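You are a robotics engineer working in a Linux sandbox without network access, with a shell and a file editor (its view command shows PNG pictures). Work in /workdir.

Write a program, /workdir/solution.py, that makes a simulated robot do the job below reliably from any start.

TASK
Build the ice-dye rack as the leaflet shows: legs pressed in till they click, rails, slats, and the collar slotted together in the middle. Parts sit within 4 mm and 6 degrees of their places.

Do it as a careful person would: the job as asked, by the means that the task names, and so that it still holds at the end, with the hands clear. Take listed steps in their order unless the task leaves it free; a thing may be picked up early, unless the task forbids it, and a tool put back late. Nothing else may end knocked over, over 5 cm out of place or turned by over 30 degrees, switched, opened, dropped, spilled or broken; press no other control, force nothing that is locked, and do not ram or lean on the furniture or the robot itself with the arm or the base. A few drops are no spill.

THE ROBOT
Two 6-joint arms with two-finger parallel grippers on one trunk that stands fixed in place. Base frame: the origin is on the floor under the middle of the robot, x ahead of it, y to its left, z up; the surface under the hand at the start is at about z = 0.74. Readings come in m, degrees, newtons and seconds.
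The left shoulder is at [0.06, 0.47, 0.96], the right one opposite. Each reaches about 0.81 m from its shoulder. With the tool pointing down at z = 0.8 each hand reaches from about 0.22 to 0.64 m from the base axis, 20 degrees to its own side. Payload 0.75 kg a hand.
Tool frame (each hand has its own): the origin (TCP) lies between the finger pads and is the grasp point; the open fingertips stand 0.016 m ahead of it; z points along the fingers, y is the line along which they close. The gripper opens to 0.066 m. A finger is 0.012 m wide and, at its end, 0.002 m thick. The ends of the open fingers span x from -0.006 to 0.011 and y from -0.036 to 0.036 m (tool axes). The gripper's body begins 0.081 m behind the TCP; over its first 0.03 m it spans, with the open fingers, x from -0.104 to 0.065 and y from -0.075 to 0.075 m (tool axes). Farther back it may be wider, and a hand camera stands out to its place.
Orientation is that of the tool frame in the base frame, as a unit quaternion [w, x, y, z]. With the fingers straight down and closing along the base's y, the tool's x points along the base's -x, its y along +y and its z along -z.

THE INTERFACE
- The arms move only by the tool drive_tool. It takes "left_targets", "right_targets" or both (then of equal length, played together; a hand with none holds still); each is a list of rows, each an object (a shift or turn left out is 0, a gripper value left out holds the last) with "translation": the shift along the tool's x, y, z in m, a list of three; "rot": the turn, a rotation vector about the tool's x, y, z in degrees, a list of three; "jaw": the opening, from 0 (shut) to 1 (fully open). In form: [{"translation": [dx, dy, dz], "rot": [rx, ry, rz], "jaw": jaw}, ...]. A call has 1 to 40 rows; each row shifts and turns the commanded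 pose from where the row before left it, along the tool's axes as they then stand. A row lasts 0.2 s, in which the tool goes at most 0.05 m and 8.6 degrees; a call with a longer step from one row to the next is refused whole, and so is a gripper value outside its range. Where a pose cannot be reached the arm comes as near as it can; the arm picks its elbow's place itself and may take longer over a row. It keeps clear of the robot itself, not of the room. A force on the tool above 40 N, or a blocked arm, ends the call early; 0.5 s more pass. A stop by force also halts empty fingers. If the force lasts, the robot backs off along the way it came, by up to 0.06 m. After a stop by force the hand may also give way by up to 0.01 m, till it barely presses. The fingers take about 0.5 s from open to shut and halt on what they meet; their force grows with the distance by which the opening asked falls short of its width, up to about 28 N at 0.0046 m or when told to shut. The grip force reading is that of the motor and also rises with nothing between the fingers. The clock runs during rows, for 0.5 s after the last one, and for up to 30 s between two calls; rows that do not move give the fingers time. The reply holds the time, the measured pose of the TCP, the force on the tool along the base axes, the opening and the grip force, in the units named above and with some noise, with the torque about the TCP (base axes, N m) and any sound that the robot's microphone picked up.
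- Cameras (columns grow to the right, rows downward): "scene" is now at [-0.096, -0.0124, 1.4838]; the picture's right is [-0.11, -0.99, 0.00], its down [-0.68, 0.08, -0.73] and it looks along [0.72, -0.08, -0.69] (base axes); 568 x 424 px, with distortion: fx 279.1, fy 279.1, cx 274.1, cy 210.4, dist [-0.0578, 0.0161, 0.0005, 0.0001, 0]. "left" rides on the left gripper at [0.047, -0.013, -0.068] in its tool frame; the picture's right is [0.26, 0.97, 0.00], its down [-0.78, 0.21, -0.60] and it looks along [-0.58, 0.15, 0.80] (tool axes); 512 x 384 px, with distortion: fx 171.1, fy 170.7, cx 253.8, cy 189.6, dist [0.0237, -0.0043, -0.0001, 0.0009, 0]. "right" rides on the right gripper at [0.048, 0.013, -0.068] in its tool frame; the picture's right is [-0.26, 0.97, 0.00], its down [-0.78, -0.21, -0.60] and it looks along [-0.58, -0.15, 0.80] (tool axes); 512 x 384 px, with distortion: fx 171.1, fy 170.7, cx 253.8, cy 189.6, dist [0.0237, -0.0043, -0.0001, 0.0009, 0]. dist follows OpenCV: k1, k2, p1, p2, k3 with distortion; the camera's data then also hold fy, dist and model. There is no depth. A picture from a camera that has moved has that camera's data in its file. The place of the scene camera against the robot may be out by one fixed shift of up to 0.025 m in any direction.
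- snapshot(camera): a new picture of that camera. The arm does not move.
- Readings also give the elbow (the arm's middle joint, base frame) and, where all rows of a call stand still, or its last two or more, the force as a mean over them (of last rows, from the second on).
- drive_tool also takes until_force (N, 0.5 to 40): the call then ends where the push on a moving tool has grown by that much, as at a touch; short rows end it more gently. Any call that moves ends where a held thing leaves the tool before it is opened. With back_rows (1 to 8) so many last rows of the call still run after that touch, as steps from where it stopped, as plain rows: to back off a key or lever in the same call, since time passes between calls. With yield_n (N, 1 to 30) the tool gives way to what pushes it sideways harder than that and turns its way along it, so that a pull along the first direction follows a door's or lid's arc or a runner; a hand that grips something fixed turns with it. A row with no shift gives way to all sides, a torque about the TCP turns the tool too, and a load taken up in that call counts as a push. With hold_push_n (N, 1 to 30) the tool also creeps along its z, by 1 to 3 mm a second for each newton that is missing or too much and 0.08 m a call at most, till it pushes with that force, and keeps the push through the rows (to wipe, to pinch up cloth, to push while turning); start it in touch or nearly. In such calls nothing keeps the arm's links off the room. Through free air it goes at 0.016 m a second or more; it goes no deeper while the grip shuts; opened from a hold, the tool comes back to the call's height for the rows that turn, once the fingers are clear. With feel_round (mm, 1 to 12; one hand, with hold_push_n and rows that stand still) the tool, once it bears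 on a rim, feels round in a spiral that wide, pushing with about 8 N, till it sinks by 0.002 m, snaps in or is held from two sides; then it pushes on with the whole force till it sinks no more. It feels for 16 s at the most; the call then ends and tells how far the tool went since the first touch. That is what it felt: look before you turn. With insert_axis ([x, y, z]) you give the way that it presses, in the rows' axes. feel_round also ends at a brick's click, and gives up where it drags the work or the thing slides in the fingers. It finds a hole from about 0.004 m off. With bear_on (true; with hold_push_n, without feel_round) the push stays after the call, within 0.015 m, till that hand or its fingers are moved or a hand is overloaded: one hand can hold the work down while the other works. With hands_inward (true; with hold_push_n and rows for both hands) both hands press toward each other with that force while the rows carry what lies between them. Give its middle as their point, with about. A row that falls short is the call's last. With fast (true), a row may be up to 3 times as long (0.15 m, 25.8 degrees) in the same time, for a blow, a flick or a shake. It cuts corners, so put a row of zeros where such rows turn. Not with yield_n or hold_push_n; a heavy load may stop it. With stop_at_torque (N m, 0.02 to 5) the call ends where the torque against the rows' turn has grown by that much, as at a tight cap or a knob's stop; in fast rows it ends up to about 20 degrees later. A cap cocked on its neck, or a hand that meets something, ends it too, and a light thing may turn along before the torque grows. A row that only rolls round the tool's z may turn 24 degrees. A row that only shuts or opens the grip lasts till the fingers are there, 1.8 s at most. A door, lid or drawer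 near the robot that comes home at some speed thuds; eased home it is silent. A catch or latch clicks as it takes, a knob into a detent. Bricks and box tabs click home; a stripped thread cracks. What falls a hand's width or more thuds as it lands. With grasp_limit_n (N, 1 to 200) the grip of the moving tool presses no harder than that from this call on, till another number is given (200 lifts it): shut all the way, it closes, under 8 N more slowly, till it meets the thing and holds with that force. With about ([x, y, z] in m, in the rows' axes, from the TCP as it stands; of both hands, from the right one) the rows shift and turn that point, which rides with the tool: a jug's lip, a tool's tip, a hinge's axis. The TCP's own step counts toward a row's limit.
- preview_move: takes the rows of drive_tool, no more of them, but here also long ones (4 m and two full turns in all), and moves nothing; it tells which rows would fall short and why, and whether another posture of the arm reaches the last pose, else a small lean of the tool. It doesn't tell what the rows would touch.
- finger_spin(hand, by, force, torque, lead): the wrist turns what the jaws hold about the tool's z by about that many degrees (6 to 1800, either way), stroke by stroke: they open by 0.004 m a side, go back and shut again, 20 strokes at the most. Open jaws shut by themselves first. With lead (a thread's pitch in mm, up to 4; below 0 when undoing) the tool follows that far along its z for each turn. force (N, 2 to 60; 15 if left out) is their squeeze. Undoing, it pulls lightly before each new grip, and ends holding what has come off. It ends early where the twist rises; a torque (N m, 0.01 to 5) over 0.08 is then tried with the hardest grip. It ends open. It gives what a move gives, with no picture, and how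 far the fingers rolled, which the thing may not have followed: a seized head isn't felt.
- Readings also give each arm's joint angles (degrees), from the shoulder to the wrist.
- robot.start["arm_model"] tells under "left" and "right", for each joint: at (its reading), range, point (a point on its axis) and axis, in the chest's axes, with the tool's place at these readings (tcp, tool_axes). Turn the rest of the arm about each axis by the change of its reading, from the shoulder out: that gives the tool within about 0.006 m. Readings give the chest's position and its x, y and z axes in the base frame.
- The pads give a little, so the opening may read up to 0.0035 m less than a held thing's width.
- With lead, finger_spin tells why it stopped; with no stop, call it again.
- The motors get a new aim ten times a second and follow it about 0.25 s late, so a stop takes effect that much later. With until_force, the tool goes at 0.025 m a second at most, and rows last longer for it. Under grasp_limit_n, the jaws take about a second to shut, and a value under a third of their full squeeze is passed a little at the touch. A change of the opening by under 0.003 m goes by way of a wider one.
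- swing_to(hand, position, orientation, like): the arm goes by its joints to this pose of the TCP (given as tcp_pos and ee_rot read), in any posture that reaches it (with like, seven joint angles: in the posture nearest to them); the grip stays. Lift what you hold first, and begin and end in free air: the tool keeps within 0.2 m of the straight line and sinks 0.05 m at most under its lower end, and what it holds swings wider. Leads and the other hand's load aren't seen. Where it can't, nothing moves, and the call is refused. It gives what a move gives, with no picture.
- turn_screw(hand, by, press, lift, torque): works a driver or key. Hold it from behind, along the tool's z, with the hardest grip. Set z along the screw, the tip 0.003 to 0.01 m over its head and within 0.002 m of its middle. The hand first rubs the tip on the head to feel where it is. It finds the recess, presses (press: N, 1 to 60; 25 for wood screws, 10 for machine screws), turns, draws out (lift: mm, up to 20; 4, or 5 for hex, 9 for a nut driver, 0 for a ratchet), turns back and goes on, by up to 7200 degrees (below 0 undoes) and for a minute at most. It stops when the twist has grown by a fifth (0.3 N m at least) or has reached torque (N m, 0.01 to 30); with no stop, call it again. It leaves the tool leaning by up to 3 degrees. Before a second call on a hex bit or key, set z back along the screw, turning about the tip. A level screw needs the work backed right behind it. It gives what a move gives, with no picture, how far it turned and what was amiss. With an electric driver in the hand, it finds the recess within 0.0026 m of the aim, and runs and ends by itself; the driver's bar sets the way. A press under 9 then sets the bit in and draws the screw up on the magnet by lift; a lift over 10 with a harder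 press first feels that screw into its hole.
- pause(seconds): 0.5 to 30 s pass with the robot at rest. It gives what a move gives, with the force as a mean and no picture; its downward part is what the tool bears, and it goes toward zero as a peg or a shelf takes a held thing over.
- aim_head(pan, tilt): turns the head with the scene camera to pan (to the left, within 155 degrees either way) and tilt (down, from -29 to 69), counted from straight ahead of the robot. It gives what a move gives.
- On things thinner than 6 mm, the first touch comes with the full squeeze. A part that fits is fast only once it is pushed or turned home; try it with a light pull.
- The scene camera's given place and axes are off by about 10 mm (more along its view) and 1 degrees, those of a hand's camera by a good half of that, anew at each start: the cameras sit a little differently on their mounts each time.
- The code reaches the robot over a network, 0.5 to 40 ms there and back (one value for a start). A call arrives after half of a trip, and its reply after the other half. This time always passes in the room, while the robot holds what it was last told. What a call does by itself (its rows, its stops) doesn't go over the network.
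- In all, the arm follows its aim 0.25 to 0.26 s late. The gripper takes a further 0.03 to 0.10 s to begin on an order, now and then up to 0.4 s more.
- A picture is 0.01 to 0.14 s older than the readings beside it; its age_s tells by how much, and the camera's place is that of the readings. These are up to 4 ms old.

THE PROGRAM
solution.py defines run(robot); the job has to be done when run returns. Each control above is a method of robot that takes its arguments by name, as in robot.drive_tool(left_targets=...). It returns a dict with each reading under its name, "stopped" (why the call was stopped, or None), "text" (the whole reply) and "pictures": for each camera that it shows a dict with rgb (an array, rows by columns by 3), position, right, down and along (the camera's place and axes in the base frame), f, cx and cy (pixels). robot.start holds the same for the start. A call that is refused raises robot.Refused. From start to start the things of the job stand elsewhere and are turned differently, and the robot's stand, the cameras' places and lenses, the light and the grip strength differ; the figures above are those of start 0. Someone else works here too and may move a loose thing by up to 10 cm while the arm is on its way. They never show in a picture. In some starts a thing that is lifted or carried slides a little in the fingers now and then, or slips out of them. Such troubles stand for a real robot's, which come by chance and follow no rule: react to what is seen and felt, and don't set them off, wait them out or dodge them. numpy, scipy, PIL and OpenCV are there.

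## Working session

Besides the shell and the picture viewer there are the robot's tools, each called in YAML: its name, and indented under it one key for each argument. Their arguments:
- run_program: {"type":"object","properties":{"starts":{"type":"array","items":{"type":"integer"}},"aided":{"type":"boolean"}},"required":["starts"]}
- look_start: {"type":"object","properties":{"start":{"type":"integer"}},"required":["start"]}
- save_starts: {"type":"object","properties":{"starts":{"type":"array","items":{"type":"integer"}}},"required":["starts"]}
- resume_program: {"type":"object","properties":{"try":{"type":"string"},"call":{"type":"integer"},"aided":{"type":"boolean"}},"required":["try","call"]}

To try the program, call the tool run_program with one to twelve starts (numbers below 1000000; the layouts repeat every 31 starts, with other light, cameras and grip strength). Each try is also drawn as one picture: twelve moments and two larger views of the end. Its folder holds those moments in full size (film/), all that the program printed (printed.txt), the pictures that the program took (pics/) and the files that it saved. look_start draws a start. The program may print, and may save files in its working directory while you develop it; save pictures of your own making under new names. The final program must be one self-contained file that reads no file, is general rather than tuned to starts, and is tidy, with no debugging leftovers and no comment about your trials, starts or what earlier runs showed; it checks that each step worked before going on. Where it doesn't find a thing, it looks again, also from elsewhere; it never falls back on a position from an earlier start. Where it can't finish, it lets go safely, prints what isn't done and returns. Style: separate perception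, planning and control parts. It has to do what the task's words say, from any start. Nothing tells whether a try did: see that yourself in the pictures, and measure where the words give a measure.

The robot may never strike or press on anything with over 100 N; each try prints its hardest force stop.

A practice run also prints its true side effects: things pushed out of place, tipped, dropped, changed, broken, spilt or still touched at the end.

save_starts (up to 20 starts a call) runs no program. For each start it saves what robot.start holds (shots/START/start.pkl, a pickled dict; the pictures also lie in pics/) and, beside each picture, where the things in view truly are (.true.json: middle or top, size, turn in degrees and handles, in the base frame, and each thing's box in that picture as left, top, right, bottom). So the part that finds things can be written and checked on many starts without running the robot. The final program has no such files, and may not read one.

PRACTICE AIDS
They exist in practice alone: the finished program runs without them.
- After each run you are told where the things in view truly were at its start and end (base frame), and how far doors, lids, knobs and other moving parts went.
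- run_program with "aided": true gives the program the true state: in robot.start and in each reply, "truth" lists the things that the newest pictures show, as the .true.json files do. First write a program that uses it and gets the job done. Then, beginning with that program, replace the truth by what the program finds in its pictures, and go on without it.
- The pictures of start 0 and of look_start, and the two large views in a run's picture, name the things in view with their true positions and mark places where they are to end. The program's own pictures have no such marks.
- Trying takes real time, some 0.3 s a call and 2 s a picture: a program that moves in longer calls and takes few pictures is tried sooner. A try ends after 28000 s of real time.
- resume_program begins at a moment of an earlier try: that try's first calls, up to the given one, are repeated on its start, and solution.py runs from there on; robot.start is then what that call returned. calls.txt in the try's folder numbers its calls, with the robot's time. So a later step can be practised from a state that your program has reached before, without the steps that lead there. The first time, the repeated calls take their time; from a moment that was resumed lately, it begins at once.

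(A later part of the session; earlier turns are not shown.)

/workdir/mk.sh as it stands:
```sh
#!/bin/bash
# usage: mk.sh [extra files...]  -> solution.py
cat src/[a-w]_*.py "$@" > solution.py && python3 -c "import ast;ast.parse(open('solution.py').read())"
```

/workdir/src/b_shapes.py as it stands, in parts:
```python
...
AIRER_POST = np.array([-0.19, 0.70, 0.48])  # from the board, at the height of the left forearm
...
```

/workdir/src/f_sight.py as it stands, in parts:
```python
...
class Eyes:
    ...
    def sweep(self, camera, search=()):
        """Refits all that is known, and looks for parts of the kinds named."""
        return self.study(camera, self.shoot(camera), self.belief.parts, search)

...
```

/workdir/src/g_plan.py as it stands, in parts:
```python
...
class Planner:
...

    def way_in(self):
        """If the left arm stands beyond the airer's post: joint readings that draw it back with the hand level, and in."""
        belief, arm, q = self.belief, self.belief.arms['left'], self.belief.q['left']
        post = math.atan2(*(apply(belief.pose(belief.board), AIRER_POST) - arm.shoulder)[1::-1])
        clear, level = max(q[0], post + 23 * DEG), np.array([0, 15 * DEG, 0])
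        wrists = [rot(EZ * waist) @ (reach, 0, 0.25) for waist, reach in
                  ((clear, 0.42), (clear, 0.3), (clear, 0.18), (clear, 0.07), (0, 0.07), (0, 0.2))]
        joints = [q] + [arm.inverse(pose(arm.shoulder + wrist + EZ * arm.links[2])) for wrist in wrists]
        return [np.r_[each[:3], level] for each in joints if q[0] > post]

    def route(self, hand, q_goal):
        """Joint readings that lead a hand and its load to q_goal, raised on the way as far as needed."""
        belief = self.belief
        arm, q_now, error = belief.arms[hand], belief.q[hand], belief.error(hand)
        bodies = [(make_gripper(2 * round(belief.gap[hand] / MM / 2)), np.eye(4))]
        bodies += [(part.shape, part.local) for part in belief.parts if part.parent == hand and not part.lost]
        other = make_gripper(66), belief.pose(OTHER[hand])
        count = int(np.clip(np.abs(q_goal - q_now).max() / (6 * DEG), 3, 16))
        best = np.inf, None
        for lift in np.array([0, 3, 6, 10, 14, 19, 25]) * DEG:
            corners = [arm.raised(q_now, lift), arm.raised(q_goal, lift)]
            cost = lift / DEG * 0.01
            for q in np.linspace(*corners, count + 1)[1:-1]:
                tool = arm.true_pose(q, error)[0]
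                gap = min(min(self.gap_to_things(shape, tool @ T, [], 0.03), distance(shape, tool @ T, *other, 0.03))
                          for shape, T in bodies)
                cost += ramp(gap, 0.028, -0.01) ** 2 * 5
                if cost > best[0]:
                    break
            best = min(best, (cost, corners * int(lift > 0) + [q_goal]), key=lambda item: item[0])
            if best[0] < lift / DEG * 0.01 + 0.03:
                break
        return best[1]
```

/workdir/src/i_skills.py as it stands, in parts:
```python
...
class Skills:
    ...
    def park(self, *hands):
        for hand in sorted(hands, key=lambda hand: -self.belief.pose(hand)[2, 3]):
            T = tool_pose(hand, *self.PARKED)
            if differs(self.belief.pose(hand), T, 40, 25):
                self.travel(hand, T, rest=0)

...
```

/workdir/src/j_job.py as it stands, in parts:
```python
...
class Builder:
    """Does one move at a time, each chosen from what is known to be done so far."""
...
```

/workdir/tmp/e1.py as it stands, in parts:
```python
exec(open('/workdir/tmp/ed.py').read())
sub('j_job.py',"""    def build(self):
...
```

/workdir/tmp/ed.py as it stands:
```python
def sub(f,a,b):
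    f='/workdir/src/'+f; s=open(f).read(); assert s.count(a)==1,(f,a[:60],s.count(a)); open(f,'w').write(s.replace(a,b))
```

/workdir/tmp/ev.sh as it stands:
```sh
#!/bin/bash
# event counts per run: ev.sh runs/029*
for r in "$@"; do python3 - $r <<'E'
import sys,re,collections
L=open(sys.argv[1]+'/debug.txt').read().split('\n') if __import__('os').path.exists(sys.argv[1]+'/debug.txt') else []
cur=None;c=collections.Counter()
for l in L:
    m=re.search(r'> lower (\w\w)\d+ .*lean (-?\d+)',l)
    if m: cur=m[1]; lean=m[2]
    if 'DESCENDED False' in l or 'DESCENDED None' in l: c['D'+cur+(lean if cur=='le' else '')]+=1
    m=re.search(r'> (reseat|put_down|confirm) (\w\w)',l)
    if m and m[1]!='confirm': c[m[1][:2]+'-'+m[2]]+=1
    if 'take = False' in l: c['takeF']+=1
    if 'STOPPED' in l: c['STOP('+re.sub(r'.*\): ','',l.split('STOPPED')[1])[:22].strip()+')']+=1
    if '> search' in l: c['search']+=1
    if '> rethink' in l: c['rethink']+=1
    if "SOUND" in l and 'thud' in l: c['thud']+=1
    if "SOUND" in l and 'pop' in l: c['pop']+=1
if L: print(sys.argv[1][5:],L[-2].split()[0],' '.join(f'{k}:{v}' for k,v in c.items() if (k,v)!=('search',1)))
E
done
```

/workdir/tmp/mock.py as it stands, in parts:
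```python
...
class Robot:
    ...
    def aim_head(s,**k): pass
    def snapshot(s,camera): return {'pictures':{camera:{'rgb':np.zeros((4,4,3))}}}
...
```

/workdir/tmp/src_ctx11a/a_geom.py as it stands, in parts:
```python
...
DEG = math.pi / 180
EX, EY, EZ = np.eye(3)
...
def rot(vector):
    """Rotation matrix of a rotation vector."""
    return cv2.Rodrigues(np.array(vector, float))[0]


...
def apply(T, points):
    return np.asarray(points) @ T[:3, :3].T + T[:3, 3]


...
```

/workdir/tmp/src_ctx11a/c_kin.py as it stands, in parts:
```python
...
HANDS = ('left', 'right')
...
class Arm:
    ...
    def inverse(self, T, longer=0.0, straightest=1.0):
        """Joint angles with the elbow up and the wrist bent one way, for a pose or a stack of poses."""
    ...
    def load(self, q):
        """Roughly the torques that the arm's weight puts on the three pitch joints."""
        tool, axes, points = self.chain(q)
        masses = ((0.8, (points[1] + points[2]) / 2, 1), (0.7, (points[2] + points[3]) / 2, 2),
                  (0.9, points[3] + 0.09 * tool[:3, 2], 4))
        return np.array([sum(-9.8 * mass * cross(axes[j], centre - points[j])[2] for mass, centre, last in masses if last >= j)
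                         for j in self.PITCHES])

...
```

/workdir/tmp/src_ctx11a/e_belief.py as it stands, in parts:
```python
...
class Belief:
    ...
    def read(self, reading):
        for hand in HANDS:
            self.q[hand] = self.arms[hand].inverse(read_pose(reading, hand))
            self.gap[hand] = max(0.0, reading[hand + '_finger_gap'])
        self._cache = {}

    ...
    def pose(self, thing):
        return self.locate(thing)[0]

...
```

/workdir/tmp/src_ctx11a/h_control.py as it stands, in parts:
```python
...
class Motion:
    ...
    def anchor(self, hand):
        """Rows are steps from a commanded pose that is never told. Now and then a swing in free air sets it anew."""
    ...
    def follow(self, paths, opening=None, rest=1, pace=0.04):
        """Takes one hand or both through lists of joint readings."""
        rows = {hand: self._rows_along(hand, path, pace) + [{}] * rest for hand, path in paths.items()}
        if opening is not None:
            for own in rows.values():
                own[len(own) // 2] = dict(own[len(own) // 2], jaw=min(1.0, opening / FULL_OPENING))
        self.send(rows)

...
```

run_program:
  starts: [142,187,189,190,192,193,195,196,199,205]
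  aided: true

```text
start 142: the program ran to its end; ended at 90 s after 75 calls; force stops 0; side effects: airer was pushed out of place; airer is still touched; picture: runs/031_start142/film.png
truly, at the start (base frame, m): drip pan middle [0.577, -0.085, 0.761], turned -90.0 degrees; notched rail middle [0.405, 0.218, 0.76], turned -105.0 degrees; notched rail middle [0.472, 0.19, 0.76], turned -90.0 degrees; rack slat middle [0.607, 0.285, 0.761], turned -90.0 degrees; rack slat middle [0.607, 0.24, 0.761], turned -90.0 degrees; rack slat middle [0.607, 0.195, 0.761], turned -90.0 degrees; rack slat middle [0.607, 0.15, 0.761], turned -90.0 degrees; rack slat middle [0.607, 0.105, 0.761], turned -90.0 degrees; long collar wall middle [0.502, -0.504, 0.76], turned -180.0 degrees; short collar wall middle [0.617, -0.39, 0.769], turned -180.0 degrees; long collar wall middle [0.467, -0.255, 0.769], turned -174.0 degrees; short collar wall middle [0.481, -0.391, 0.769], turned -90.0 degrees; rack leg middle [0.428, -0.06, 0.781], turned -130.0 degrees; rack leg middle [0.604, -0.428, 0.781], turned -1.0 degrees; rack leg middle [0.523, -0.459, 0.781], turned 140.0 degrees; rack leg middle [0.387, -0.395, 0.781], turned 102.0 degrees
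truly, at the end (base frame, m): drip pan middle [0.577, -0.085, 0.761], turned -90.0 degrees; notched rail middle [0.405, 0.218, 0.76], turned -105.0 degrees; notched rail middle [0.472, 0.19, 0.76], turned -90.0 degrees; rack slat middle [0.607, 0.285, 0.761], turned -90.0 degrees; rack slat middle [0.607, 0.24, 0.761], turned -90.0 degrees; rack slat middle [0.607, 0.195, 0.761], turned -90.0 degrees; rack slat middle [0.607, 0.15, 0.761], turned -90.0 degrees; rack slat middle [0.607, 0.105, 0.761], turned -90.0 degrees; long collar wall middle [0.502, -0.504, 0.76], turned -180.0 degrees; short collar wall middle [0.617, -0.39, 0.769], turned -180.0 degrees; long collar wall middle [0.467, -0.255, 0.769], turned -174.0 degrees; short collar wall middle [0.481, -0.391, 0.769], turned -90.0 degrees; rack leg middle [0.428, -0.06, 0.781], turned -130.0 degrees; rack leg middle [0.604, -0.428, 0.781], turned -1.0 degrees; rack leg middle [0.523, -0.459, 0.781], turned 140.0 degrees; rack leg middle [0.387, -0.395, 0.781], turned 102.0 degrees
Not done: 4 x leg, 2 x rail, 5 x slat, 2 x long wall, 2 x short wall

start 187: the program ran to its end; ended at 808 s after 727 calls; force stops 0; side effects: none; picture: runs/031_start187/film.png
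truly, at the start (base frame, m): drip pan middle [0.527, -0.135, 0.761], turned -90.0 degrees; notched rail middle [0.359, 0.106, 0.76], turned -106.0 degrees; notched rail middle [0.422, 0.14, 0.76], turned -90.0 degrees; rack slat middle [0.557, 0.235, 0.761], turned -90.0 degrees; rack slat middle [0.557, 0.19, 0.761], turned -90.0 degrees; rack slat middle [0.557, 0.145, 0.761], turned -90.0 degrees; rack slat middle [0.557, 0.1, 0.761], turned -90.0 degrees; rack slat middle [0.557, 0.055, 0.761], turned -90.0 degrees; long collar wall middle [0.468, -0.397, 0.769], turned -8.0 degrees; short collar wall middle [0.652, -0.437, 0.769], turned 162.0 degrees; long collar wall middle [0.35, -0.3, 0.769], turned 88.0 degrees; short collar wall middle [0.521, -0.527, 0.769], turned 174.0 degrees; rack leg middle [0.381, -0.232, 0.781], turned -170.0 degrees; rack leg middle [0.656, -0.174, 0.781], turned -127.0 degrees; rack leg middle [0.617, -0.532, 0.781], turned -179.0 degrees; rack leg middle [0.41, -0.354, 0.781], turned 42.0 degrees
truly, at the end (base frame, m): drip pan middle [0.469, -0.142, 0.761], turned -90.0 degrees; notched rail middle [0.536, -0.143, 0.821], turned -90.0 degrees; notched rail middle [0.401, -0.143, 0.821], turned -90.0 degrees; rack slat middle [0.469, -0.071, 0.83], turned -90.0 degrees; rack slat middle [0.468, -0.107, 0.83], turned 90.0 degrees; rack slat middle [0.469, -0.143, 0.83], turned 90.0 degrees; rack slat middle [0.468, -0.214, 0.83], turned 90.0 degrees; rack slat middle [0.47, -0.179, 0.83], turned 90.0 degrees; long collar wall middle [0.514, -0.143, 0.856], turned -91.0 degrees; short collar wall middle [0.467, -0.209, 0.856], turned 180.0 degrees; long collar wall middle [0.422, -0.143, 0.856], turned 89.0 degrees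; short collar wall middle [0.468, -0.077, 0.856], turned 0.0 degrees; rack leg middle [0.537, -0.038, 0.791], turned -64.0 degrees; rack leg middle [0.537, -0.248, 0.791], turned -171.0 degrees; rack leg middle [0.401, -0.247, 0.791], turned -179.0 degrees; rack leg middle [0.401, -0.037, 0.791], turned -33.0 degrees
The rack is built.

start 189: the program ran to its end; ended at 738 s after 647 calls; force stops 0; side effects: none; picture: runs/031_start189/film.png
truly, at the start (base frame, m): drip pan middle [0.477, -0.035, 0.761], turned -90.0 degrees; notched rail middle [0.31, 0.287, 0.76], turned 86.0 degrees; notched rail middle [0.372, 0.24, 0.76], turned -90.0 degrees; rack slat middle [0.507, 0.335, 0.761], turned -90.0 degrees; rack slat middle [0.507, 0.29, 0.761], turned -90.0 degrees; rack slat middle [0.507, 0.245, 0.761], turned -90.0 degrees; rack slat middle [0.507, 0.2, 0.761], turned -90.0 degrees; rack slat middle [0.507, 0.155, 0.761], turned -90.0 degrees; long collar wall middle [0.332, -0.011, 0.769], turned 90.0 degrees; short collar wall middle [0.586, -0.349, 0.769], turned -155.0 degrees; long collar wall middle [0.363, -0.353, 0.769], turned -64.0 degrees; short collar wall middle [0.474, -0.406, 0.769], turned -70.0 degrees; rack leg middle [0.546, -0.429, 0.781], turned 169.0 degrees; rack leg middle [0.292, 0.005, 0.781], turned 145.0 degrees; rack leg middle [0.341, -0.221, 0.781], turned 4.0 degrees; rack leg middle [0.716, -0.285, 0.772], turned -81.0 degrees
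truly, at the end (base frame, m): drip pan middle [0.384, -0.022, 0.761], turned -90.0 degrees; notched rail middle [0.452, -0.022, 0.821], turned -90.0 degrees; notched rail middle [0.316, -0.021, 0.821], turned -90.0 degrees; rack slat middle [0.384, -0.058, 0.83], turned 90.0 degrees; rack slat middle [0.383, 0.051, 0.83], turned -91.0 degrees; rack slat middle [0.385, -0.022, 0.83], turned -91.0 degrees; rack slat middle [0.384, 0.014, 0.83], turned -90.0 degrees; rack slat middle [0.383, -0.094, 0.83], turned -90.0 degrees; long collar wall middle [0.338, -0.021, 0.856], turned -90.0 degrees; short collar wall middle [0.384, -0.087, 0.856], turned 180.0 degrees; long collar wall middle [0.43, -0.022, 0.856], turned 90.0 degrees; short collar wall middle [0.384, 0.044, 0.856], turned 180.0 degrees; rack leg middle [0.316, 0.084, 0.791], turned -162.0 degrees; rack leg middle [0.315, -0.126, 0.791], turned 170.0 degrees; rack leg middle [0.452, 0.083, 0.791], turned 78.0 degrees; rack leg middle [0.451, -0.127, 0.791], turned -22.0 degrees
The rack is built.

start 190: the program ran to its end; ended at 634 s after 603 calls; force stops 0; side effects: none; picture: runs/031_start190/film.png
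truly, at the start (base frame, m): drip pan middle [0.551, -0.012, 0.761], turned -87.0 degrees; notched rail middle [0.367, 0.29, 0.76], turned -90.0 degrees; notched rail middle [0.422, 0.29, 0.76], turned -90.0 degrees; rack slat middle [0.557, 0.385, 0.761], turned -90.0 degrees; rack slat middle [0.557, 0.34, 0.761], turned -90.0 degrees; rack slat middle [0.557, 0.295, 0.761], turned -90.0 degrees; rack slat middle [0.557, 0.25, 0.761], turned -90.0 degrees; rack slat middle [0.557, 0.205, 0.761], turned -90.0 degrees; long collar wall middle [0.328, -0.308, 0.769], turned -78.0 degrees; short collar wall middle [0.56, -0.348, 0.769], turned 162.0 degrees; long collar wall middle [0.442, -0.26, 0.769], turned -90.0 degrees; short collar wall middle [0.412, -0.359, 0.769], turned 90.0 degrees; rack leg middle [0.38, -0.362, 0.781], turned 159.0 degrees; rack leg middle [0.405, -0.086, 0.781], turned 179.0 degrees; rack leg middle [0.562, -0.404, 0.772], turned -37.0 degrees; rack leg middle [0.49, -0.297, 0.781], turned 61.0 degrees
truly, at the end (base frame, m): drip pan middle [0.437, 0.013, 0.761], turned -89.0 degrees; notched rail middle [0.369, 0.011, 0.821], turned -89.0 degrees; notched rail middle [0.505, 0.014, 0.821], turned -89.0 degrees; rack slat middle [0.435, 0.048, 0.83], turned -89.0 degrees; rack slat middle [0.437, -0.023, 0.83], turned -89.0 degrees; rack slat middle [0.437, 0.013, 0.83], turned -89.0 degrees; rack slat middle [0.435, 0.084, 0.83], turned -89.0 degrees; rack slat middle [0.438, -0.06, 0.83], turned -88.0 degrees; long collar wall middle [0.391, 0.011, 0.856], turned 91.0 degrees; short collar wall middle [0.439, -0.053, 0.856], turned -179.0 degrees; long collar wall middle [0.483, 0.013, 0.856], turned 91.0 degrees; short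 collar wall middle [0.436, 0.078, 0.856], turned -179.0 degrees; rack leg middle [0.371, -0.094, 0.791], turned -155.0 degrees; rack leg middle [0.502, 0.119, 0.791], turned -104.0 degrees; rack leg middle [0.366, 0.116, 0.791], turned -38.0 degrees; rack leg middle [0.507, -0.091, 0.791], turned 20.0 degrees
The rack is built.

start 192: the program ran to its end; ended at 661 s after 623 calls; force stops 0; side effects: none; picture: runs/031_start192/film.png
truly, at the start (base frame, m): drip pan middle [0.528, -0.135, 0.761], turned -90.0 degrees; notched rail middle [0.367, 0.14, 0.76], turned -90.0 degrees; notched rail middle [0.422, 0.14, 0.76], turned -90.0 degrees; rack slat middle [0.557, 0.235, 0.761], turned -90.0 degrees; rack slat middle [0.628, 0.182, 0.76], turned -92.0 degrees; rack slat middle [0.557, 0.145, 0.761], turned -90.0 degrees; rack slat middle [0.557, 0.1, 0.761], turned -90.0 degrees; rack slat middle [0.657, -0.071, 0.755], turned 173.0 degrees; long collar wall middle [0.378, -0.41, 0.769], turned -90.0 degrees; short collar wall middle [0.668, -0.261, 0.769], turned 91.0 degrees; long collar wall middle [0.44, -0.378, 0.769], turned 93.0 degrees; short collar wall middle [0.568, -0.5, 0.769], turned -180.0 degrees; rack leg middle [0.309, -0.287, 0.772], turned 69.0 degrees; rack leg middle [0.311, -0.172, 0.772], turned 47.0 degrees; rack leg middle [0.671, -0.473, 0.781], turned -42.0 degrees; rack leg middle [0.47, -0.503, 0.781], turned 28.0 degrees
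truly, at the end (base frame, m): drip pan middle [0.447, -0.137, 0.761], turned -91.0 degrees; notched rail middle [0.516, -0.137, 0.821], turned -91.0 degrees; notched rail middle [0.379, -0.137, 0.821], turned -90.0 degrees; rack slat middle [0.447, -0.101, 0.83], turned 90.0 degrees; rack slat middle [0.447, -0.173, 0.83], turned 90.0 degrees; rack slat middle [0.449, -0.137, 0.83], turned 90.0 degrees; rack slat middle [0.449, -0.209, 0.83], turned 90.0 degrees; rack slat middle [0.448, -0.065, 0.83], turned 90.0 degrees; long collar wall middle [0.493, -0.138, 0.856], turned -91.0 degrees; short collar wall middle [0.446, -0.203, 0.856], turned -1.0 degrees; long collar wall middle [0.401, -0.137, 0.856], turned 89.0 degrees; short collar wall middle [0.447, -0.072, 0.856], turned 179.0 degrees; rack leg middle [0.378, -0.241, 0.791], turned 68.0 degrees; rack leg middle [0.514, -0.243, 0.791], turned 42.0 degrees; rack leg middle [0.516, -0.033, 0.791], turned -13.0 degrees; rack leg middle [0.381, -0.031, 0.791], turned 88.0 degrees
The rack is built.

start 193: the program ran to its end; ended at 647 s after 603 calls; force stops 0; side effects: none; picture: runs/031_start193/film.png
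truly, at the start (base frame, m): drip pan middle [0.516, -0.004, 0.761], turned -87.0 degrees; notched rail middle [0.364, 0.346, 0.76], turned 91.0 degrees; notched rail middle [0.348, 0.029, 0.76], turned 73.0 degrees; rack slat middle [0.557, 0.385, 0.761], turned -90.0 degrees; rack slat middle [0.481, 0.354, 0.76], turned 89.0 degrees; rack slat middle [0.48, 0.3, 0.76], turned -100.0 degrees; rack slat middle [0.557, 0.25, 0.761], turned -90.0 degrees; rack slat middle [0.557, 0.205, 0.761], turned -90.0 degrees; long collar wall middle [0.375, -0.373, 0.769], turned 77.0 degrees; short collar wall middle [0.666, -0.14, 0.769], turned 92.0 degrees; long collar wall middle [0.469, -0.414, 0.767], turned 85.0 degrees; short collar wall middle [0.571, -0.436, 0.765], turned -87.0 degrees; rack leg middle [0.515, -0.421, 0.772], turned 116.0 degrees; rack leg middle [0.308, -0.171, 0.772], turned 54.0 degrees; rack leg middle [0.69, -0.277, 0.772], turned 119.0 degrees; rack leg middle [0.442, -0.222, 0.781], turned -52.0 degrees
truly, at the end (base frame, m): drip pan middle [0.443, 0.019, 0.761], turned -89.0 degrees; notched rail middle [0.51, 0.021, 0.821], turned -89.0 degrees; notched rail middle [0.375, 0.017, 0.821], turned 92.0 degrees; rack slat middle [0.442, 0.091, 0.83], turned -89.0 degrees; rack slat middle [0.443, 0.055, 0.83], turned 92.0 degrees; rack slat middle [0.447, -0.053, 0.83], turned -89.0 degrees; rack slat middle [0.443, 0.019, 0.83], turned -89.0 degrees; rack slat middle [0.444, -0.017, 0.83], turned -88.0 degrees; long collar wall middle [0.489, 0.02, 0.856], turned -89.0 degrees; short collar wall middle [0.444, -0.047, 0.856], turned 2.0 degrees; long collar wall middle [0.397, 0.017, 0.856], turned 91.0 degrees; short collar wall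 middle [0.442, 0.085, 0.856], turned -179.0 degrees; rack leg middle [0.514, -0.084, 0.791], turned -169.0 degrees; rack leg middle [0.508, 0.126, 0.791], turned 45.0 degrees; rack leg middle [0.372, 0.122, 0.791], turned 165.0 degrees; rack leg middle [0.378, -0.088, 0.791], turned -36.0 degrees
The rack is built.

start 195: the program ran to its end; ended at 699 s after 650 calls; force stops 0; side effects: none; picture: runs/031_start195/film.png
truly, at the start (base frame, m): drip pan middle [0.478, -0.135, 0.761], turned -90.0 degrees; notched rail middle [0.328, 0.04, 0.76], turned 93.0 degrees; notched rail middle [0.372, 0.14, 0.76], turned -90.0 degrees; rack slat middle [0.507, 0.235, 0.761], turned -90.0 degrees; rack slat middle [0.507, 0.19, 0.761], turned -90.0 degrees; rack slat middle [0.507, 0.145, 0.761], turned -90.0 degrees; rack slat middle [0.507, 0.1, 0.761], turned -90.0 degrees; rack slat middle [0.507, 0.055, 0.761], turned -90.0 degrees; long collar wall middle [0.315, -0.407, 0.769], turned -104.0 degrees; short collar wall middle [0.518, -0.44, 0.769], turned -180.0 degrees; long collar wall middle [0.393, -0.41, 0.769], turned -90.0 degrees; short collar wall middle [0.474, -0.536, 0.769], turned 118.0 degrees; rack leg middle [0.617, -0.233, 0.781], turned 8.0 degrees; rack leg middle [0.328, -0.127, 0.781], turned -133.0 degrees; rack leg middle [0.604, -0.281, 0.781], turned 9.0 degrees; rack leg middle [0.298, -0.213, 0.781], turned 113.0 degrees
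truly, at the end (base frame, m): drip pan middle [0.474, -0.14, 0.761], turned -90.0 degrees; notched rail middle [0.542, -0.14, 0.821], turned 90.0 degrees; notched rail middle [0.406, -0.139, 0.821], turned -90.0 degrees; rack slat middle [0.476, -0.068, 0.83], turned -90.0 degrees; rack slat middle [0.474, -0.14, 0.83], turned 89.0 degrees; rack slat middle [0.474, -0.175, 0.83], turned 90.0 degrees; rack slat middle [0.474, -0.211, 0.83], turned 90.0 degrees; rack slat middle [0.475, -0.103, 0.83], turned 90.0 degrees; long collar wall middle [0.428, -0.14, 0.856], turned -90.0 degrees; short collar wall middle [0.475, -0.206, 0.856], turned 180.0 degrees; long collar wall middle [0.52, -0.141, 0.856], turned -90.0 degrees; short collar wall middle [0.475, -0.074, 0.856], turned 180.0 degrees; rack leg middle [0.406, -0.245, 0.791], turned 66.0 degrees; rack leg middle [0.406, -0.035, 0.791], turned -102.0 degrees; rack leg middle [0.542, -0.035, 0.791], turned 70.0 degrees; rack leg middle [0.542, -0.245, 0.791], turned 98.0 degrees
The rack is built.

start 196: the program ran to its end; ended at 592 s after 563 calls; force stops 0; side effects: none; picture: runs/031_start196/film.png
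truly, at the start (base frame, m): drip pan middle [0.439, -0.035, 0.761], turned 2.0 degrees; notched rail middle [0.367, 0.29, 0.76], turned -90.0 degrees; notched rail middle [0.328, 0.226, 0.76], turned 88.0 degrees; rack slat middle [0.488, 0.446, 0.753], turned 90.0 degrees; rack slat middle [0.574, 0.249, 0.761], turned -98.0 degrees; rack slat middle [0.557, 0.295, 0.761], turned -90.0 degrees; rack slat middle [0.484, 0.131, 0.755], turned 97.0 degrees; rack slat middle [0.419, 0.258, 0.755], turned -164.0 degrees; long collar wall middle [0.398, -0.182, 0.769], turned 176.0 degrees; short collar wall middle [0.472, -0.286, 0.769], turned -179.0 degrees; long collar wall middle [0.476, -0.439, 0.76], turned -171.0 degrees; short collar wall middle [0.565, -0.323, 0.769], turned 5.0 degrees; rack leg middle [0.651, 0.091, 0.781], turned -54.0 degrees; rack leg middle [0.348, -0.321, 0.781], turned 125.0 degrees; rack leg middle [0.557, -0.197, 0.781], turned -69.0 degrees; rack leg middle [0.611, -0.043, 0.781], turned 117.0 degrees
truly, at the end (base frame, m): drip pan middle [0.438, -0.034, 0.761], turned 3.0 degrees; notched rail middle [0.442, -0.101, 0.821], turned -177.0 degrees; notched rail middle [0.434, 0.035, 0.821], turned 3.0 degrees; rack slat middle [0.438, -0.034, 0.83], turned 25.0 degrees; rack slat middle [0.366, -0.036, 0.83], turned -177.0 degrees; rack slat middle [0.402, -0.035, 0.83], turned -177.0 degrees; rack slat middle [0.474, -0.031, 0.83], turned 3.0 degrees; rack slat middle [0.51, -0.03, 0.83], turned -177.0 degrees; long collar wall middle [0.44, -0.079, 0.856], turned -178.0 degrees; short collar wall middle [0.504, -0.031, 0.856], turned 92.0 degrees; long collar wall middle [0.436, 0.013, 0.856], turned 2.0 degrees; short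 collar wall middle [0.373, -0.035, 0.856], turned 92.0 degrees; rack leg middle [0.54, 0.039, 0.791], turned -113.0 degrees; rack leg middle [0.337, -0.106, 0.791], turned 142.0 degrees; rack leg middle [0.33, 0.03, 0.791], turned -37.0 degrees; rack leg middle [0.546, -0.097, 0.791], turned -166.0 degrees
The rack is built.

start 199: the program ran to its end; ended at 827 s after 773 calls; force stops 0; side effects: none; picture: runs/031_start199/film.png
truly, at the start (base frame, m): drip pan middle [0.464, -0.116, 0.761], turned 174.0 degrees; notched rail middle [0.317, 0.19, 0.76], turned -90.0 degrees; notched rail middle [0.372, 0.19, 0.76], turned -90.0 degrees; rack slat middle [0.507, 0.285, 0.761], turned -90.0 degrees; rack slat middle [0.507, 0.24, 0.761], turned -90.0 degrees; rack slat middle [0.507, 0.195, 0.761], turned -90.0 degrees; rack slat middle [0.507, 0.15, 0.761], turned -90.0 degrees; rack slat middle [0.507, 0.105, 0.761], turned -90.0 degrees; long collar wall middle [0.324, -0.456, 0.769], turned 83.0 degrees; short collar wall middle [0.617, -0.383, 0.769], turned -175.0 degrees; long collar wall middle [0.393, -0.36, 0.769], turned -90.0 degrees; short collar wall middle [0.436, -0.529, 0.745], turned 169.0 degrees; rack leg middle [0.29, -0.026, 0.781], turned -133.0 degrees; rack leg middle [0.538, -0.26, 0.781], turned -88.0 degrees; rack leg middle [0.265, -0.196, 0.772], turned -13.0 degrees; rack leg middle [0.429, -0.418, 0.781], turned -105.0 degrees
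truly, at the end (base frame, m): drip pan middle [0.426, -0.062, 0.761], turned 172.0 degrees; notched rail middle [0.417, -0.13, 0.821], turned 172.0 degrees; notched rail middle [0.435, 0.006, 0.821], turned -8.0 degrees; rack slat middle [0.462, -0.067, 0.83], turned 173.0 degrees; rack slat middle [0.355, -0.053, 0.83], turned 173.0 degrees; rack slat middle [0.497, -0.07, 0.83], turned 173.0 degrees; rack slat middle [0.426, -0.063, 0.83], turned 173.0 degrees; rack slat middle [0.391, -0.056, 0.83], turned 173.0 degrees; long collar wall middle [0.42, -0.106, 0.856], turned -8.0 degrees; short collar wall middle [0.361, -0.051, 0.856], turned -98.0 degrees; long collar wall middle [0.433, -0.015, 0.856], turned -8.0 degrees; short collar wall middle [0.492, -0.07, 0.856], turned -98.0 degrees; rack leg middle [0.52, -0.144, 0.791], turned -51.0 degrees; rack leg middle [0.539, -0.009, 0.791], turned -127.0 degrees; rack leg middle [0.312, -0.115, 0.791], turned -5.0 degrees; rack leg middle [0.331, 0.02, 0.791], turned -117.0 degrees
The rack is built.

start 205: the program ran to its end; ended at 653 s after 598 calls; force stops 0; side effects: none; picture: runs/031_start205/film.png
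truly, at the start (base frame, m): drip pan middle [0.527, -0.035, 0.761], turned -90.0 degrees; notched rail middle [0.367, 0.24, 0.76], turned -90.0 degrees; notched rail middle [0.422, 0.24, 0.76], turned -90.0 degrees; rack slat middle [0.574, 0.363, 0.755], turned 5.0 degrees; rack slat middle [0.557, 0.29, 0.761], turned -90.0 degrees; rack slat middle [0.557, 0.245, 0.761], turned -90.0 degrees; rack slat middle [0.557, 0.2, 0.761], turned -90.0 degrees; rack slat middle [0.557, 0.155, 0.761], turned -90.0 degrees; long collar wall middle [0.343, -0.324, 0.769], turned 86.0 degrees; short collar wall middle [0.505, -0.503, 0.76], turned -18.0 degrees; long collar wall middle [0.419, -0.197, 0.769], turned 6.0 degrees; short collar wall middle [0.567, -0.4, 0.769], turned -180.0 degrees; rack leg middle [0.472, -0.312, 0.781], turned 70.0 degrees; rack leg middle [0.707, -0.302, 0.749], turned -90.0 degrees; rack leg middle [0.655, -0.136, 0.781], turned -149.0 degrees; rack leg middle [0.391, -0.278, 0.781], turned -168.0 degrees
truly, at the end (base frame, m): drip pan middle [0.424, -0.04, 0.761], turned -91.0 degrees; notched rail middle [0.357, -0.039, 0.821], turned 89.0 degrees; notched rail middle [0.493, -0.041, 0.821], turned 89.0 degrees; rack slat middle [0.426, 0.032, 0.83], turned 89.0 degrees; rack slat middle [0.424, -0.04, 0.83], turned -91.0 degrees; rack slat middle [0.425, -0.004, 0.83], turned -91.0 degrees; rack slat middle [0.425, -0.076, 0.83], turned -91.0 degrees; rack slat middle [0.424, -0.112, 0.83], turned 89.0 degrees; long collar wall middle [0.471, -0.041, 0.856], turned -92.0 degrees; short collar wall middle [0.427, 0.026, 0.856], turned 178.0 degrees; long collar wall middle [0.379, -0.039, 0.856], turned 88.0 degrees; short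 collar wall middle [0.422, -0.106, 0.856], turned 178.0 degrees; rack leg middle [0.358, 0.067, 0.791], turned 144.0 degrees; rack leg middle [0.49, -0.146, 0.791], turned 25.0 degrees; rack leg middle [0.354, -0.143, 0.791], turned 180.0 degrees; rack leg middle [0.494, 0.064, 0.791], turned 72.0 degrees
The rack is built.
```

```bash
cd /workdir && tmp/ev.sh runs/031*; python3 tmp/fe.py $(ls runs | grep ^031 | grep -v 142) | cut -c1-200; head -30 runs/031_start142/debug.txt | cut -c1-170; head -24 runs/031_start142/calls.txt | cut -c1-200
```

```text
031_start142 87.9 STOP(the arm was blocked (u):8
031_start187 808.3 search:3 STOP(the held thing left th):1 takeF:1 re-sl:1
031_start189 738.4 search:5 takeF:5
031_start190 633.1 
031_start192 660.8 
031_start193 646.6 
031_start195 698.5 takeF:1
031_start196 592.2 takeF:1
031_start199 826.8 search:3 Dle-0:1 Dle4:1 Dle2:2 pu-le:1 takeF:1 re-sl:1
031_start205 652.8 
031_start187 ra2 1.3(0.6) ra3 1.5(0.6) lo4 1.6(1.3) lo5 1.5(0.9) sh7 1.7(1.2) sh8 2.2(1.6) sl10 1.1(0.4) sl11 1.6(1.4) sl12 1.2(1.1) sl13 1.6(1.3) sl14 1.2(0.8)
031_start189 ra2 0.9(1.2) ra3 0.8(1.1) lo4 1.0(0.2) lo5 0.7(0.2) sh7 1.3(1.3) sh8 0.8(2.0) sl10 1.9(1.2) sl11 0.7(0.8) sl12 1.2(1.0) sl13 0.9(1.2) sl14 0.7(0.7)
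031_start190 ra2 0.8(1.3) ra3 0.9(1.0) lo4 1.2(0.8) lo5 1.3(0.8) sh7 1.3(1.9) sh8 0.8(0.7) sl10 1.1(1.0) sl11 0.7(0.7) sl12 1.4(0.8) sl13 1.7(0.9) sl14 1.2(0.5)
031_start192 ra2 1.1(0.8) ra3 1.5(1.4) lo4 0.8(0.5) lo5 0.9(0.7) sh7 0.7(0.3) sh8 1.5(0.8) sl10 3.0(2.8) sl11 2.1(1.2) sl12 0.8(0.6) sl13 0.8(0.4) sl14 0.7(0.4)
031_start193 ra2 1.2(0.5) ra3 0.7(1.6) lo4 1.0(0.4) lo5 0.8(1.3) sh7 1.1(1.3) sh8 1.1(0.8) sl10 0.7(0.8) sl11 0.7(0.7) sl12 1.3(0.7) sl13 1.3(1.3) sl14 2.0(2.0)
031_start195 ra2 1.2(1.0) ra3 0.7(0.7) lo4 0.7(0.8) lo5 1.2(0.4) sh7 1.2(1.2) sh8 1.2(1.0) sl10 0.7(0.6) sl11 1.2(0.8) sl12 1.2(0.6) sl13 1.6(1.0) sl14 2.1(1.7)
031_start196 ra2 1.5(0.5) ra3 1.6(0.9) lo4 1.3(0.2) lo5 1.2(1.2) sh7 2.3(1.3) sh8 0.7(0.9) sl10 1.6(1.3) sl11 0.9(0.4) sl12 0.7(0.6) sl13 1.1(0.5) sl14 1.4(0.9)
031_start199 ra2 1.0(0.3) ra3 1.0(1.3) lo4 1.7(0.8) lo5 1.7(1.2) sh7 1.5(2.0) sh8 2.0(1.9) sl10 1.2(1.1) sl11 1.2(1.0) sl12 2.1(1.1) sl13 1.4(0.8) sl14 0.8(0.6)
031_start205 ra2 1.3(1.2) ra3 1.3(1.5) lo4 1.2(0.7) lo5 1.2(0.8) sh7 1.0(1.3) sh8 1.8(1.9) sl10 1.9(1.7) sl11 0.9(0.7) sl12 0.8(0.4) sl13 1.6(1.8) sl14 0.7(0.7)
rail 18 true mean [-0.   0.1 -0.7] sd [0.7 0.6 0. ] belief-true mean [-0.  -0.4  0.2] sd [0.5 0.4 0.3] max [1.1 1.  0.7]
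long wall 18 true mean [-0.4 -0.1 -0.7] sd [0.5 0.8 0. ] belief-true mean [ 0.  -0.   0.6] sd [0.5 0.5 0.3] max [1.2 1.  1. ]
short wall 18 true mean [-0.1 -0.1 -0.7] sd [0.6 1.1 0. ] belief-true mean [-0.3 -0.1  0.5] sd [0.6 0.4 0.2] max [1.5 0.9 0.8]
slat 45 true mean [-0.1 -0.2 -0.7] sd [0.5 1.  0. ] belief-true mean [-0.1 -0.   0.4] sd [0.4 0.4 0.2] max [1.  0.9 0.9]
   0.0    1  > survey
   0.0    1   ANCHOR left adrift moved [ 0.3  0.4 -1.7]
   0.0    1   ANCHOR right adrift moved [ 0.   0.  -0.5]
   4.1    1   look 1 scene bo0:0.86/1.0
  16.3    1   STOPPED stopped in row 10 (left hand): the arm was blocked (upper arm on something outside); the commanded pose is now the measured one
  16.3    1  > recover
  18.2    1   < grip left 78.1 = 66.1
  18.9    1   < grip right 78.1 = 66.1
  18.9    1  > survey
  18.9    1   ANCHOR left adrift moved [-0.5  0.8  0.1]
  18.9    1   ANCHOR right adrift moved [ 0.   0.  -0.5]
  22.8    1   STOPPED stopped in row 4 (left hand): the arm was blocked (upper arm on something outside); the commanded pose is now the measured one
  22.8    1  > recover
  24.6    1   < grip left 78.1 = 66.1
  25.3    1   < grip right 78.1 = 66.1
  25.3    1  > survey
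  25.3    1   ANCHOR left adrift moved [-0.8  1.  -0.3]
  25.3    1   ANCHOR right adrift moved [ 0.   0.  -0.4]
  29.1    1   STOPPED stopped in row 4 (left hand): the arm was blocked (upper arm on something outside); the commanded pose is now the measured one
  29.1    1  > recover
  31.0    1   < grip left 78.1 = 66.1
  31.7    1   < grip right 78.1 = 66.1
  31.7    1  > survey
  31.7    1   ANCHOR left adrift moved [0.1 0.6 0. ]
  31.7    1   ANCHOR right adrift moved [-0.2 -0.1 -0.6]
  35.5    1   STOPPED stopped in row 4 (left hand): the arm was blocked (upper arm on something outside); the commanded pose is now the measured one
  35.5    1  > recover
  37.4    1   < grip left 78.1 = 66.1
  38.1    1   < grip right 78.1 = 66.1
  38.1    1  > survey
1 1.1 s aim_head
2 1.9 s swing_to
3 2.6 s swing_to
4 4.1 s drive_tool
5 4.2 s snapshot
6 13.1 s drive_tool
7 13.9 s drive_tool
8 16.3 s drive_tool
9 17.5 s drive_tool
10 18.2 s drive_tool
11 18.9 s drive_tool
12 19.9 s aim_head
13 20.7 s swing_to
14 21.4 s swing_to
15 22.8 s drive_tool
16 23.9 s drive_tool
17 24.6 s drive_tool
18 25.3 s drive_tool
19 26.4 s aim_head
20 27.1 s swing_to
21 27.8 s swing_to
22 29.1 s drive_tool
23 30.3 s drive_tool
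24 31.0 s drive_tool
```

```bash
cd /workdir && python3 - <<'E'
import pickle,numpy as np
np.set_printoptions(precision=2,suppress=True,linewidth=200)
c=pickle.load(open('runs/031_start142/calls.pkl','rb'))
for r in c[:9]: print(r['t'],r['rows'],np.array(r['left_joint angles']).round(),np.array(r['left_tcp_pos']),np.array(r['left_elbow']),np.array(r['left_ft_force']),r['stopped'] and r['stopped'][:30])
E
```

```text
4.1 {'right': 5} [-34.  23.   0.  59.  -0. 100. -34.] [0.44 0.73 1.05] [0.2  0.57 1.21] [ 0.2 -0.8  2.4] None
13.9 {'left': 41} [ -0. -31.   0. 127.   1.  14.  -1.] [0.44 0.47 1.15] [-0.04  0.47  1.25] [-7.9  1.1  6.5] None
16.3 {'left': 10} [  9. -11.   0. 105.  -2.  63. -10.] [0.43 0.42 1.06] [0.06 0.47 1.27] [1.6 1.5 3.6] stopped in row 10 (left hand):
17.5 {'left': 3} [  9. -12.   0. 106.  -2.  63. -10.] [0.43 0.42 1.06] [0.06 0.47 1.27] [1.8 2.1 5.7] None
18.2 {'left': 1} [  9. -12.   0. 106.  -2.  62. -10.] [0.43 0.42 1.06] [0.06 0.47 1.27] [1.7 1.9 5.1] None
18.9 {'right': 1} [  9. -12.   0. 106.  -2.  62. -10.] [0.43 0.42 1.06] [0.06 0.47 1.27] [2.2 2.7 6.4] None
22.8 {'left': 4} [ 10.  -8.   0. 101.  -3.  70. -15.] [0.43 0.41 1.06] [0.07 0.47 1.27] [0.9 2.  6.4] stopped in row 4 (left hand): 
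23.9 {'left': 3} [ 10.  -9.   0. 101.  -3.  69. -14.] [0.43 0.41 1.06] [0.07 0.47 1.27] [1.5 1.  5.8] None
24.6 {'left': 1} [ 10.  -9.   0. 101.  -3.  69. -14.] [0.43 0.41 1.06] [0.07 0.47 1.27] [2.2 2.2 5.9] None
```

View /workdir/runs/031_start142/film.png

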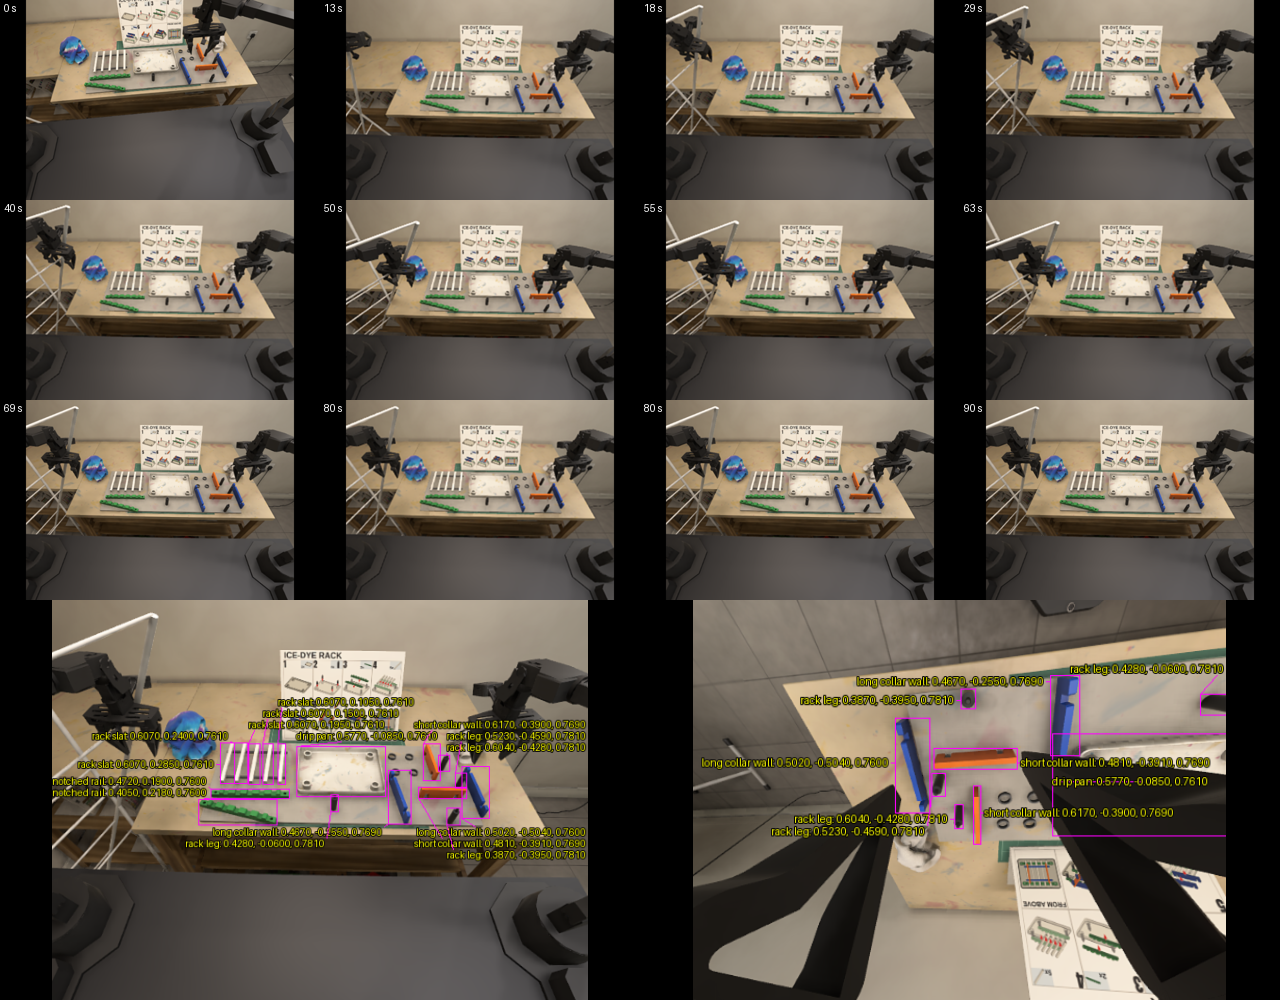

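```bash
cd /workdir && cat > tmp/x_hook.py <<'E'


def run(robot):
    np.set_printoptions(precision=2, suppress=True, linewidth=200)
    B = Builder(robot); b = B.belief
    robot.aim_head(pan=0, tilt=50)
    for hand in HANDS: B.motion.anchor(hand)
    B.skills.park('right'); B.eyes.sweep('scene', ['board'])
    print('board', b.pose(b.board)[:3, 3])
    robot.aim_head(pan=65, tilt=30)
    robot.snapshot(camera='scene')
    for q in B.planner.way_in():
        try: B.motion.follow({'left': [q]}, rest=2)
        except Stopped as e: print(e)
        r = B.motion.reply
        print((q / DEG).round(), (b.q['left'] / DEG).round(), np.array(r['left_tcp_pos']), np.array(r['left_ft_force']))
        robot.snapshot(camera='scene')
E
./mk.sh tmp/x_hook.py
```

```text
(no output)
```

run_program:
  starts: [142]
  aided: true

```text
start 142: the program ran to its end; ended at 21 s after 21 calls; force stops 0; side effects: airer was pushed out of place; airer is still touched; picture: runs/032_start142/film.png
truly, at the start (base frame, m): drip pan middle [0.577, -0.085, 0.761], turned -90.0 degrees; notched rail middle [0.405, 0.218, 0.76], turned -105.0 degrees; notched rail middle [0.472, 0.19, 0.76], turned -90.0 degrees; rack slat middle [0.607, 0.285, 0.761], turned -90.0 degrees; rack slat middle [0.607, 0.24, 0.761], turned -90.0 degrees; rack slat middle [0.607, 0.195, 0.761], turned -90.0 degrees; rack slat middle [0.607, 0.15, 0.761], turned -90.0 degrees; rack slat middle [0.607, 0.105, 0.761], turned -90.0 degrees; long collar wall middle [0.502, -0.504, 0.76], turned -180.0 degrees; short collar wall middle [0.617, -0.39, 0.769], turned -180.0 degrees; long collar wall middle [0.467, -0.255, 0.769], turned -174.0 degrees; short collar wall middle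 [0.481, -0.391, 0.769], turned -90.0 degrees; rack leg middle [0.428, -0.06, 0.781], turned -130.0 degrees; rack leg middle [0.604, -0.428, 0.781], turned -1.0 degrees; rack leg middle [0.523, -0.459, 0.781], turned 140.0 degrees; rack leg middle [0.387, -0.395, 0.781], turned 102.0 degrees
truly, at the end (base frame, m): drip pan middle [0.577, -0.085, 0.761], turned -90.0 degrees; notched rail middle [0.405, 0.218, 0.76], turned -105.0 degrees; notched rail middle [0.472, 0.19, 0.76], turned -90.0 degrees; rack slat middle [0.607, 0.285, 0.761], turned -90.0 degrees; rack slat middle [0.607, 0.24, 0.761], turned -90.0 degrees; rack slat middle [0.607, 0.195, 0.761], turned -90.0 degrees; rack slat middle [0.607, 0.15, 0.761], turned -90.0 degrees; long collar wall middle [0.502, -0.504, 0.76], turned -180.0 degrees; short collar wall middle [0.617, -0.39, 0.769], turned -180.0 degrees; long collar wall middle [0.467, -0.255, 0.769], turned -174.0 degrees; short collar wall middle [0.481, -0.391, 0.769], turned -90.0 degrees; rack leg middle [0.428, -0.06, 0.781], turned -130.0 degrees; rack leg middle [0.604, -0.428, 0.781], turned -1.0 degrees; rack leg middle [0.523, -0.459, 0.781], turned 140.0 degrees; rack leg middle [0.387, -0.395, 0.781], turned 102.0 degrees; rack board middle [0.55, -0.085, 0.748], turned -90.0 degrees
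board [ 0.57 -0.1   0.75]
[34. 23. 59.  0. 15.  0.] [34. 23. 59. -1. 15.  0.] [0.61 0.85 1.23] [4.5 1.2 2.8]
[45. 12. 84.  0. 15.  0.] [45. 12. 84.  0. 15. -0.] [0.49 0.9  1.14] [5.5 5.8 1.8]
[ 45. -10. 111.   0.  15.   0.] [ 45. -10. 111.  -0.  15.   0.] [0.4  0.81 1.12] [4.6 4.  0.4]
[ 45. -34. 130.   0.  15.   0.] [ 45. -34. 130.   4.  15.  -4.] [0.32 0.73 1.14] [3.7 3.7 0.8]
[ 45. -59. 140.   0.  15.   0.] [ 45. -58. 141.   3.  15.  -3.] [0.25 0.66 1.19] [5.9 5.8 1.5]
[  0. -59. 140.   0.  15.   0.] [ -1. -59. 141.   4.  15.  -5.] [0.33 0.47 1.19] [3.2 2.2 0. ]
[  0. -30. 127.   0.  15.   0.] [  0. -31. 127.  -2.  14.   3.] [0.44 0.47 1.15] [-6.3  3.4  6.4]
```

```bash
cd /workdir && ./mk.sh src/z_debug.py; python3 - <<'E'
import cv2,numpy as np,glob
f=sorted(glob.glob('runs/032_start142/pics/*scene.png'))[2:]
print(f)
a=[cv2.imread(x)[40:400,60:480] for x in f]
a=[cv2.resize(x,None,fx=.75,fy=.75,interpolation=cv2.INTER_AREA) for x in a]
cv2.imwrite('tmp/a.png',np.vstack([np.hstack(a[:4]),np.hstack(a[4:8])]))
E
```

```text
['runs/032_start142/pics/007_scene.png', 'runs/032_start142/pics/009_scene.png', 'runs/032_start142/pics/011_scene.png', 'runs/032_start142/pics/013_scene.png', 'runs/032_start142/pics/015_scene.png', 'runs/032_start142/pics/017_scene.png', 'runs/032_start142/pics/019_scene.png', 'runs/032_start142/pics/021_scene.png']
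```

View /workdir/tmp/a.png

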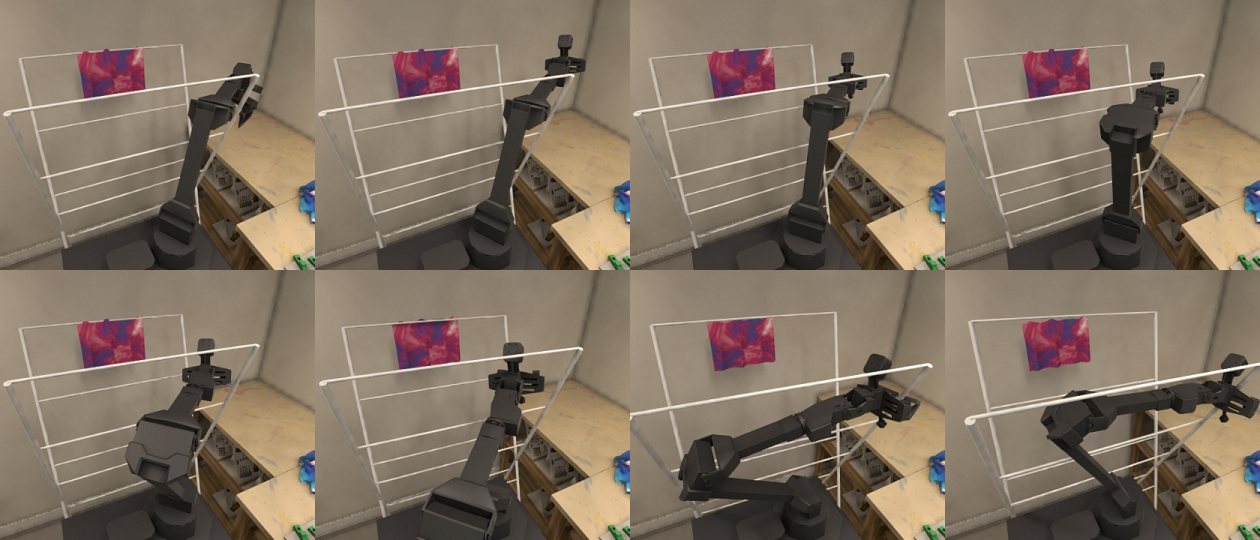

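```bash
cd /workdir && python3 - <<'E'
exec(open('tmp/ed.py').read())
s=open('src/g_plan.py').read()
a=s.index("    def way_in(self):"); b=s.index("    def route(self, hand, q_goal):")
s=s[:a]+'''    def way_in(self):
        """If the left arm stands beyond the airer's post: joint readings that draw it back under the bar, and in."""
        belief, arm, q = self.belief, self.belief.arms['left'], self.belief.q['left']
        post = math.atan2(*(apply(belief.pose(belief.board), AIRER_POST) - arm.shoulder)[1::-1])
        clear, on_edge = max(q[0], post + 23 * DEG), np.array([0, 12, -90]) * DEG
        wrists = [rot(EZ * waist) @ (reach, 0, 0.235) for waist, reach in
                  ((clear, 0.42), (clear, 0.3), (clear, 0.18), (clear, 0.07), (-10 * DEG, 0.07), (-10 * DEG, 0.15))]
        joints = [q] + [arm.inverse(pose(arm.shoulder + wrist + EZ * arm.links[2])) for wrist in wrists]
        return [np.r_[each[:3], on_edge] for each in joints if q[0] > post]

'''+s[b:]
open('src/g_plan.py','w').write(s)
s=open('tmp/x_hook.py').read()
s+="    B.skills.park('left'); robot.snapshot(camera='scene')\n"
open('tmp/x_hook.py','w').write(s)
E
./mk.sh tmp/x_hook.py
```

```text
(no output)
```

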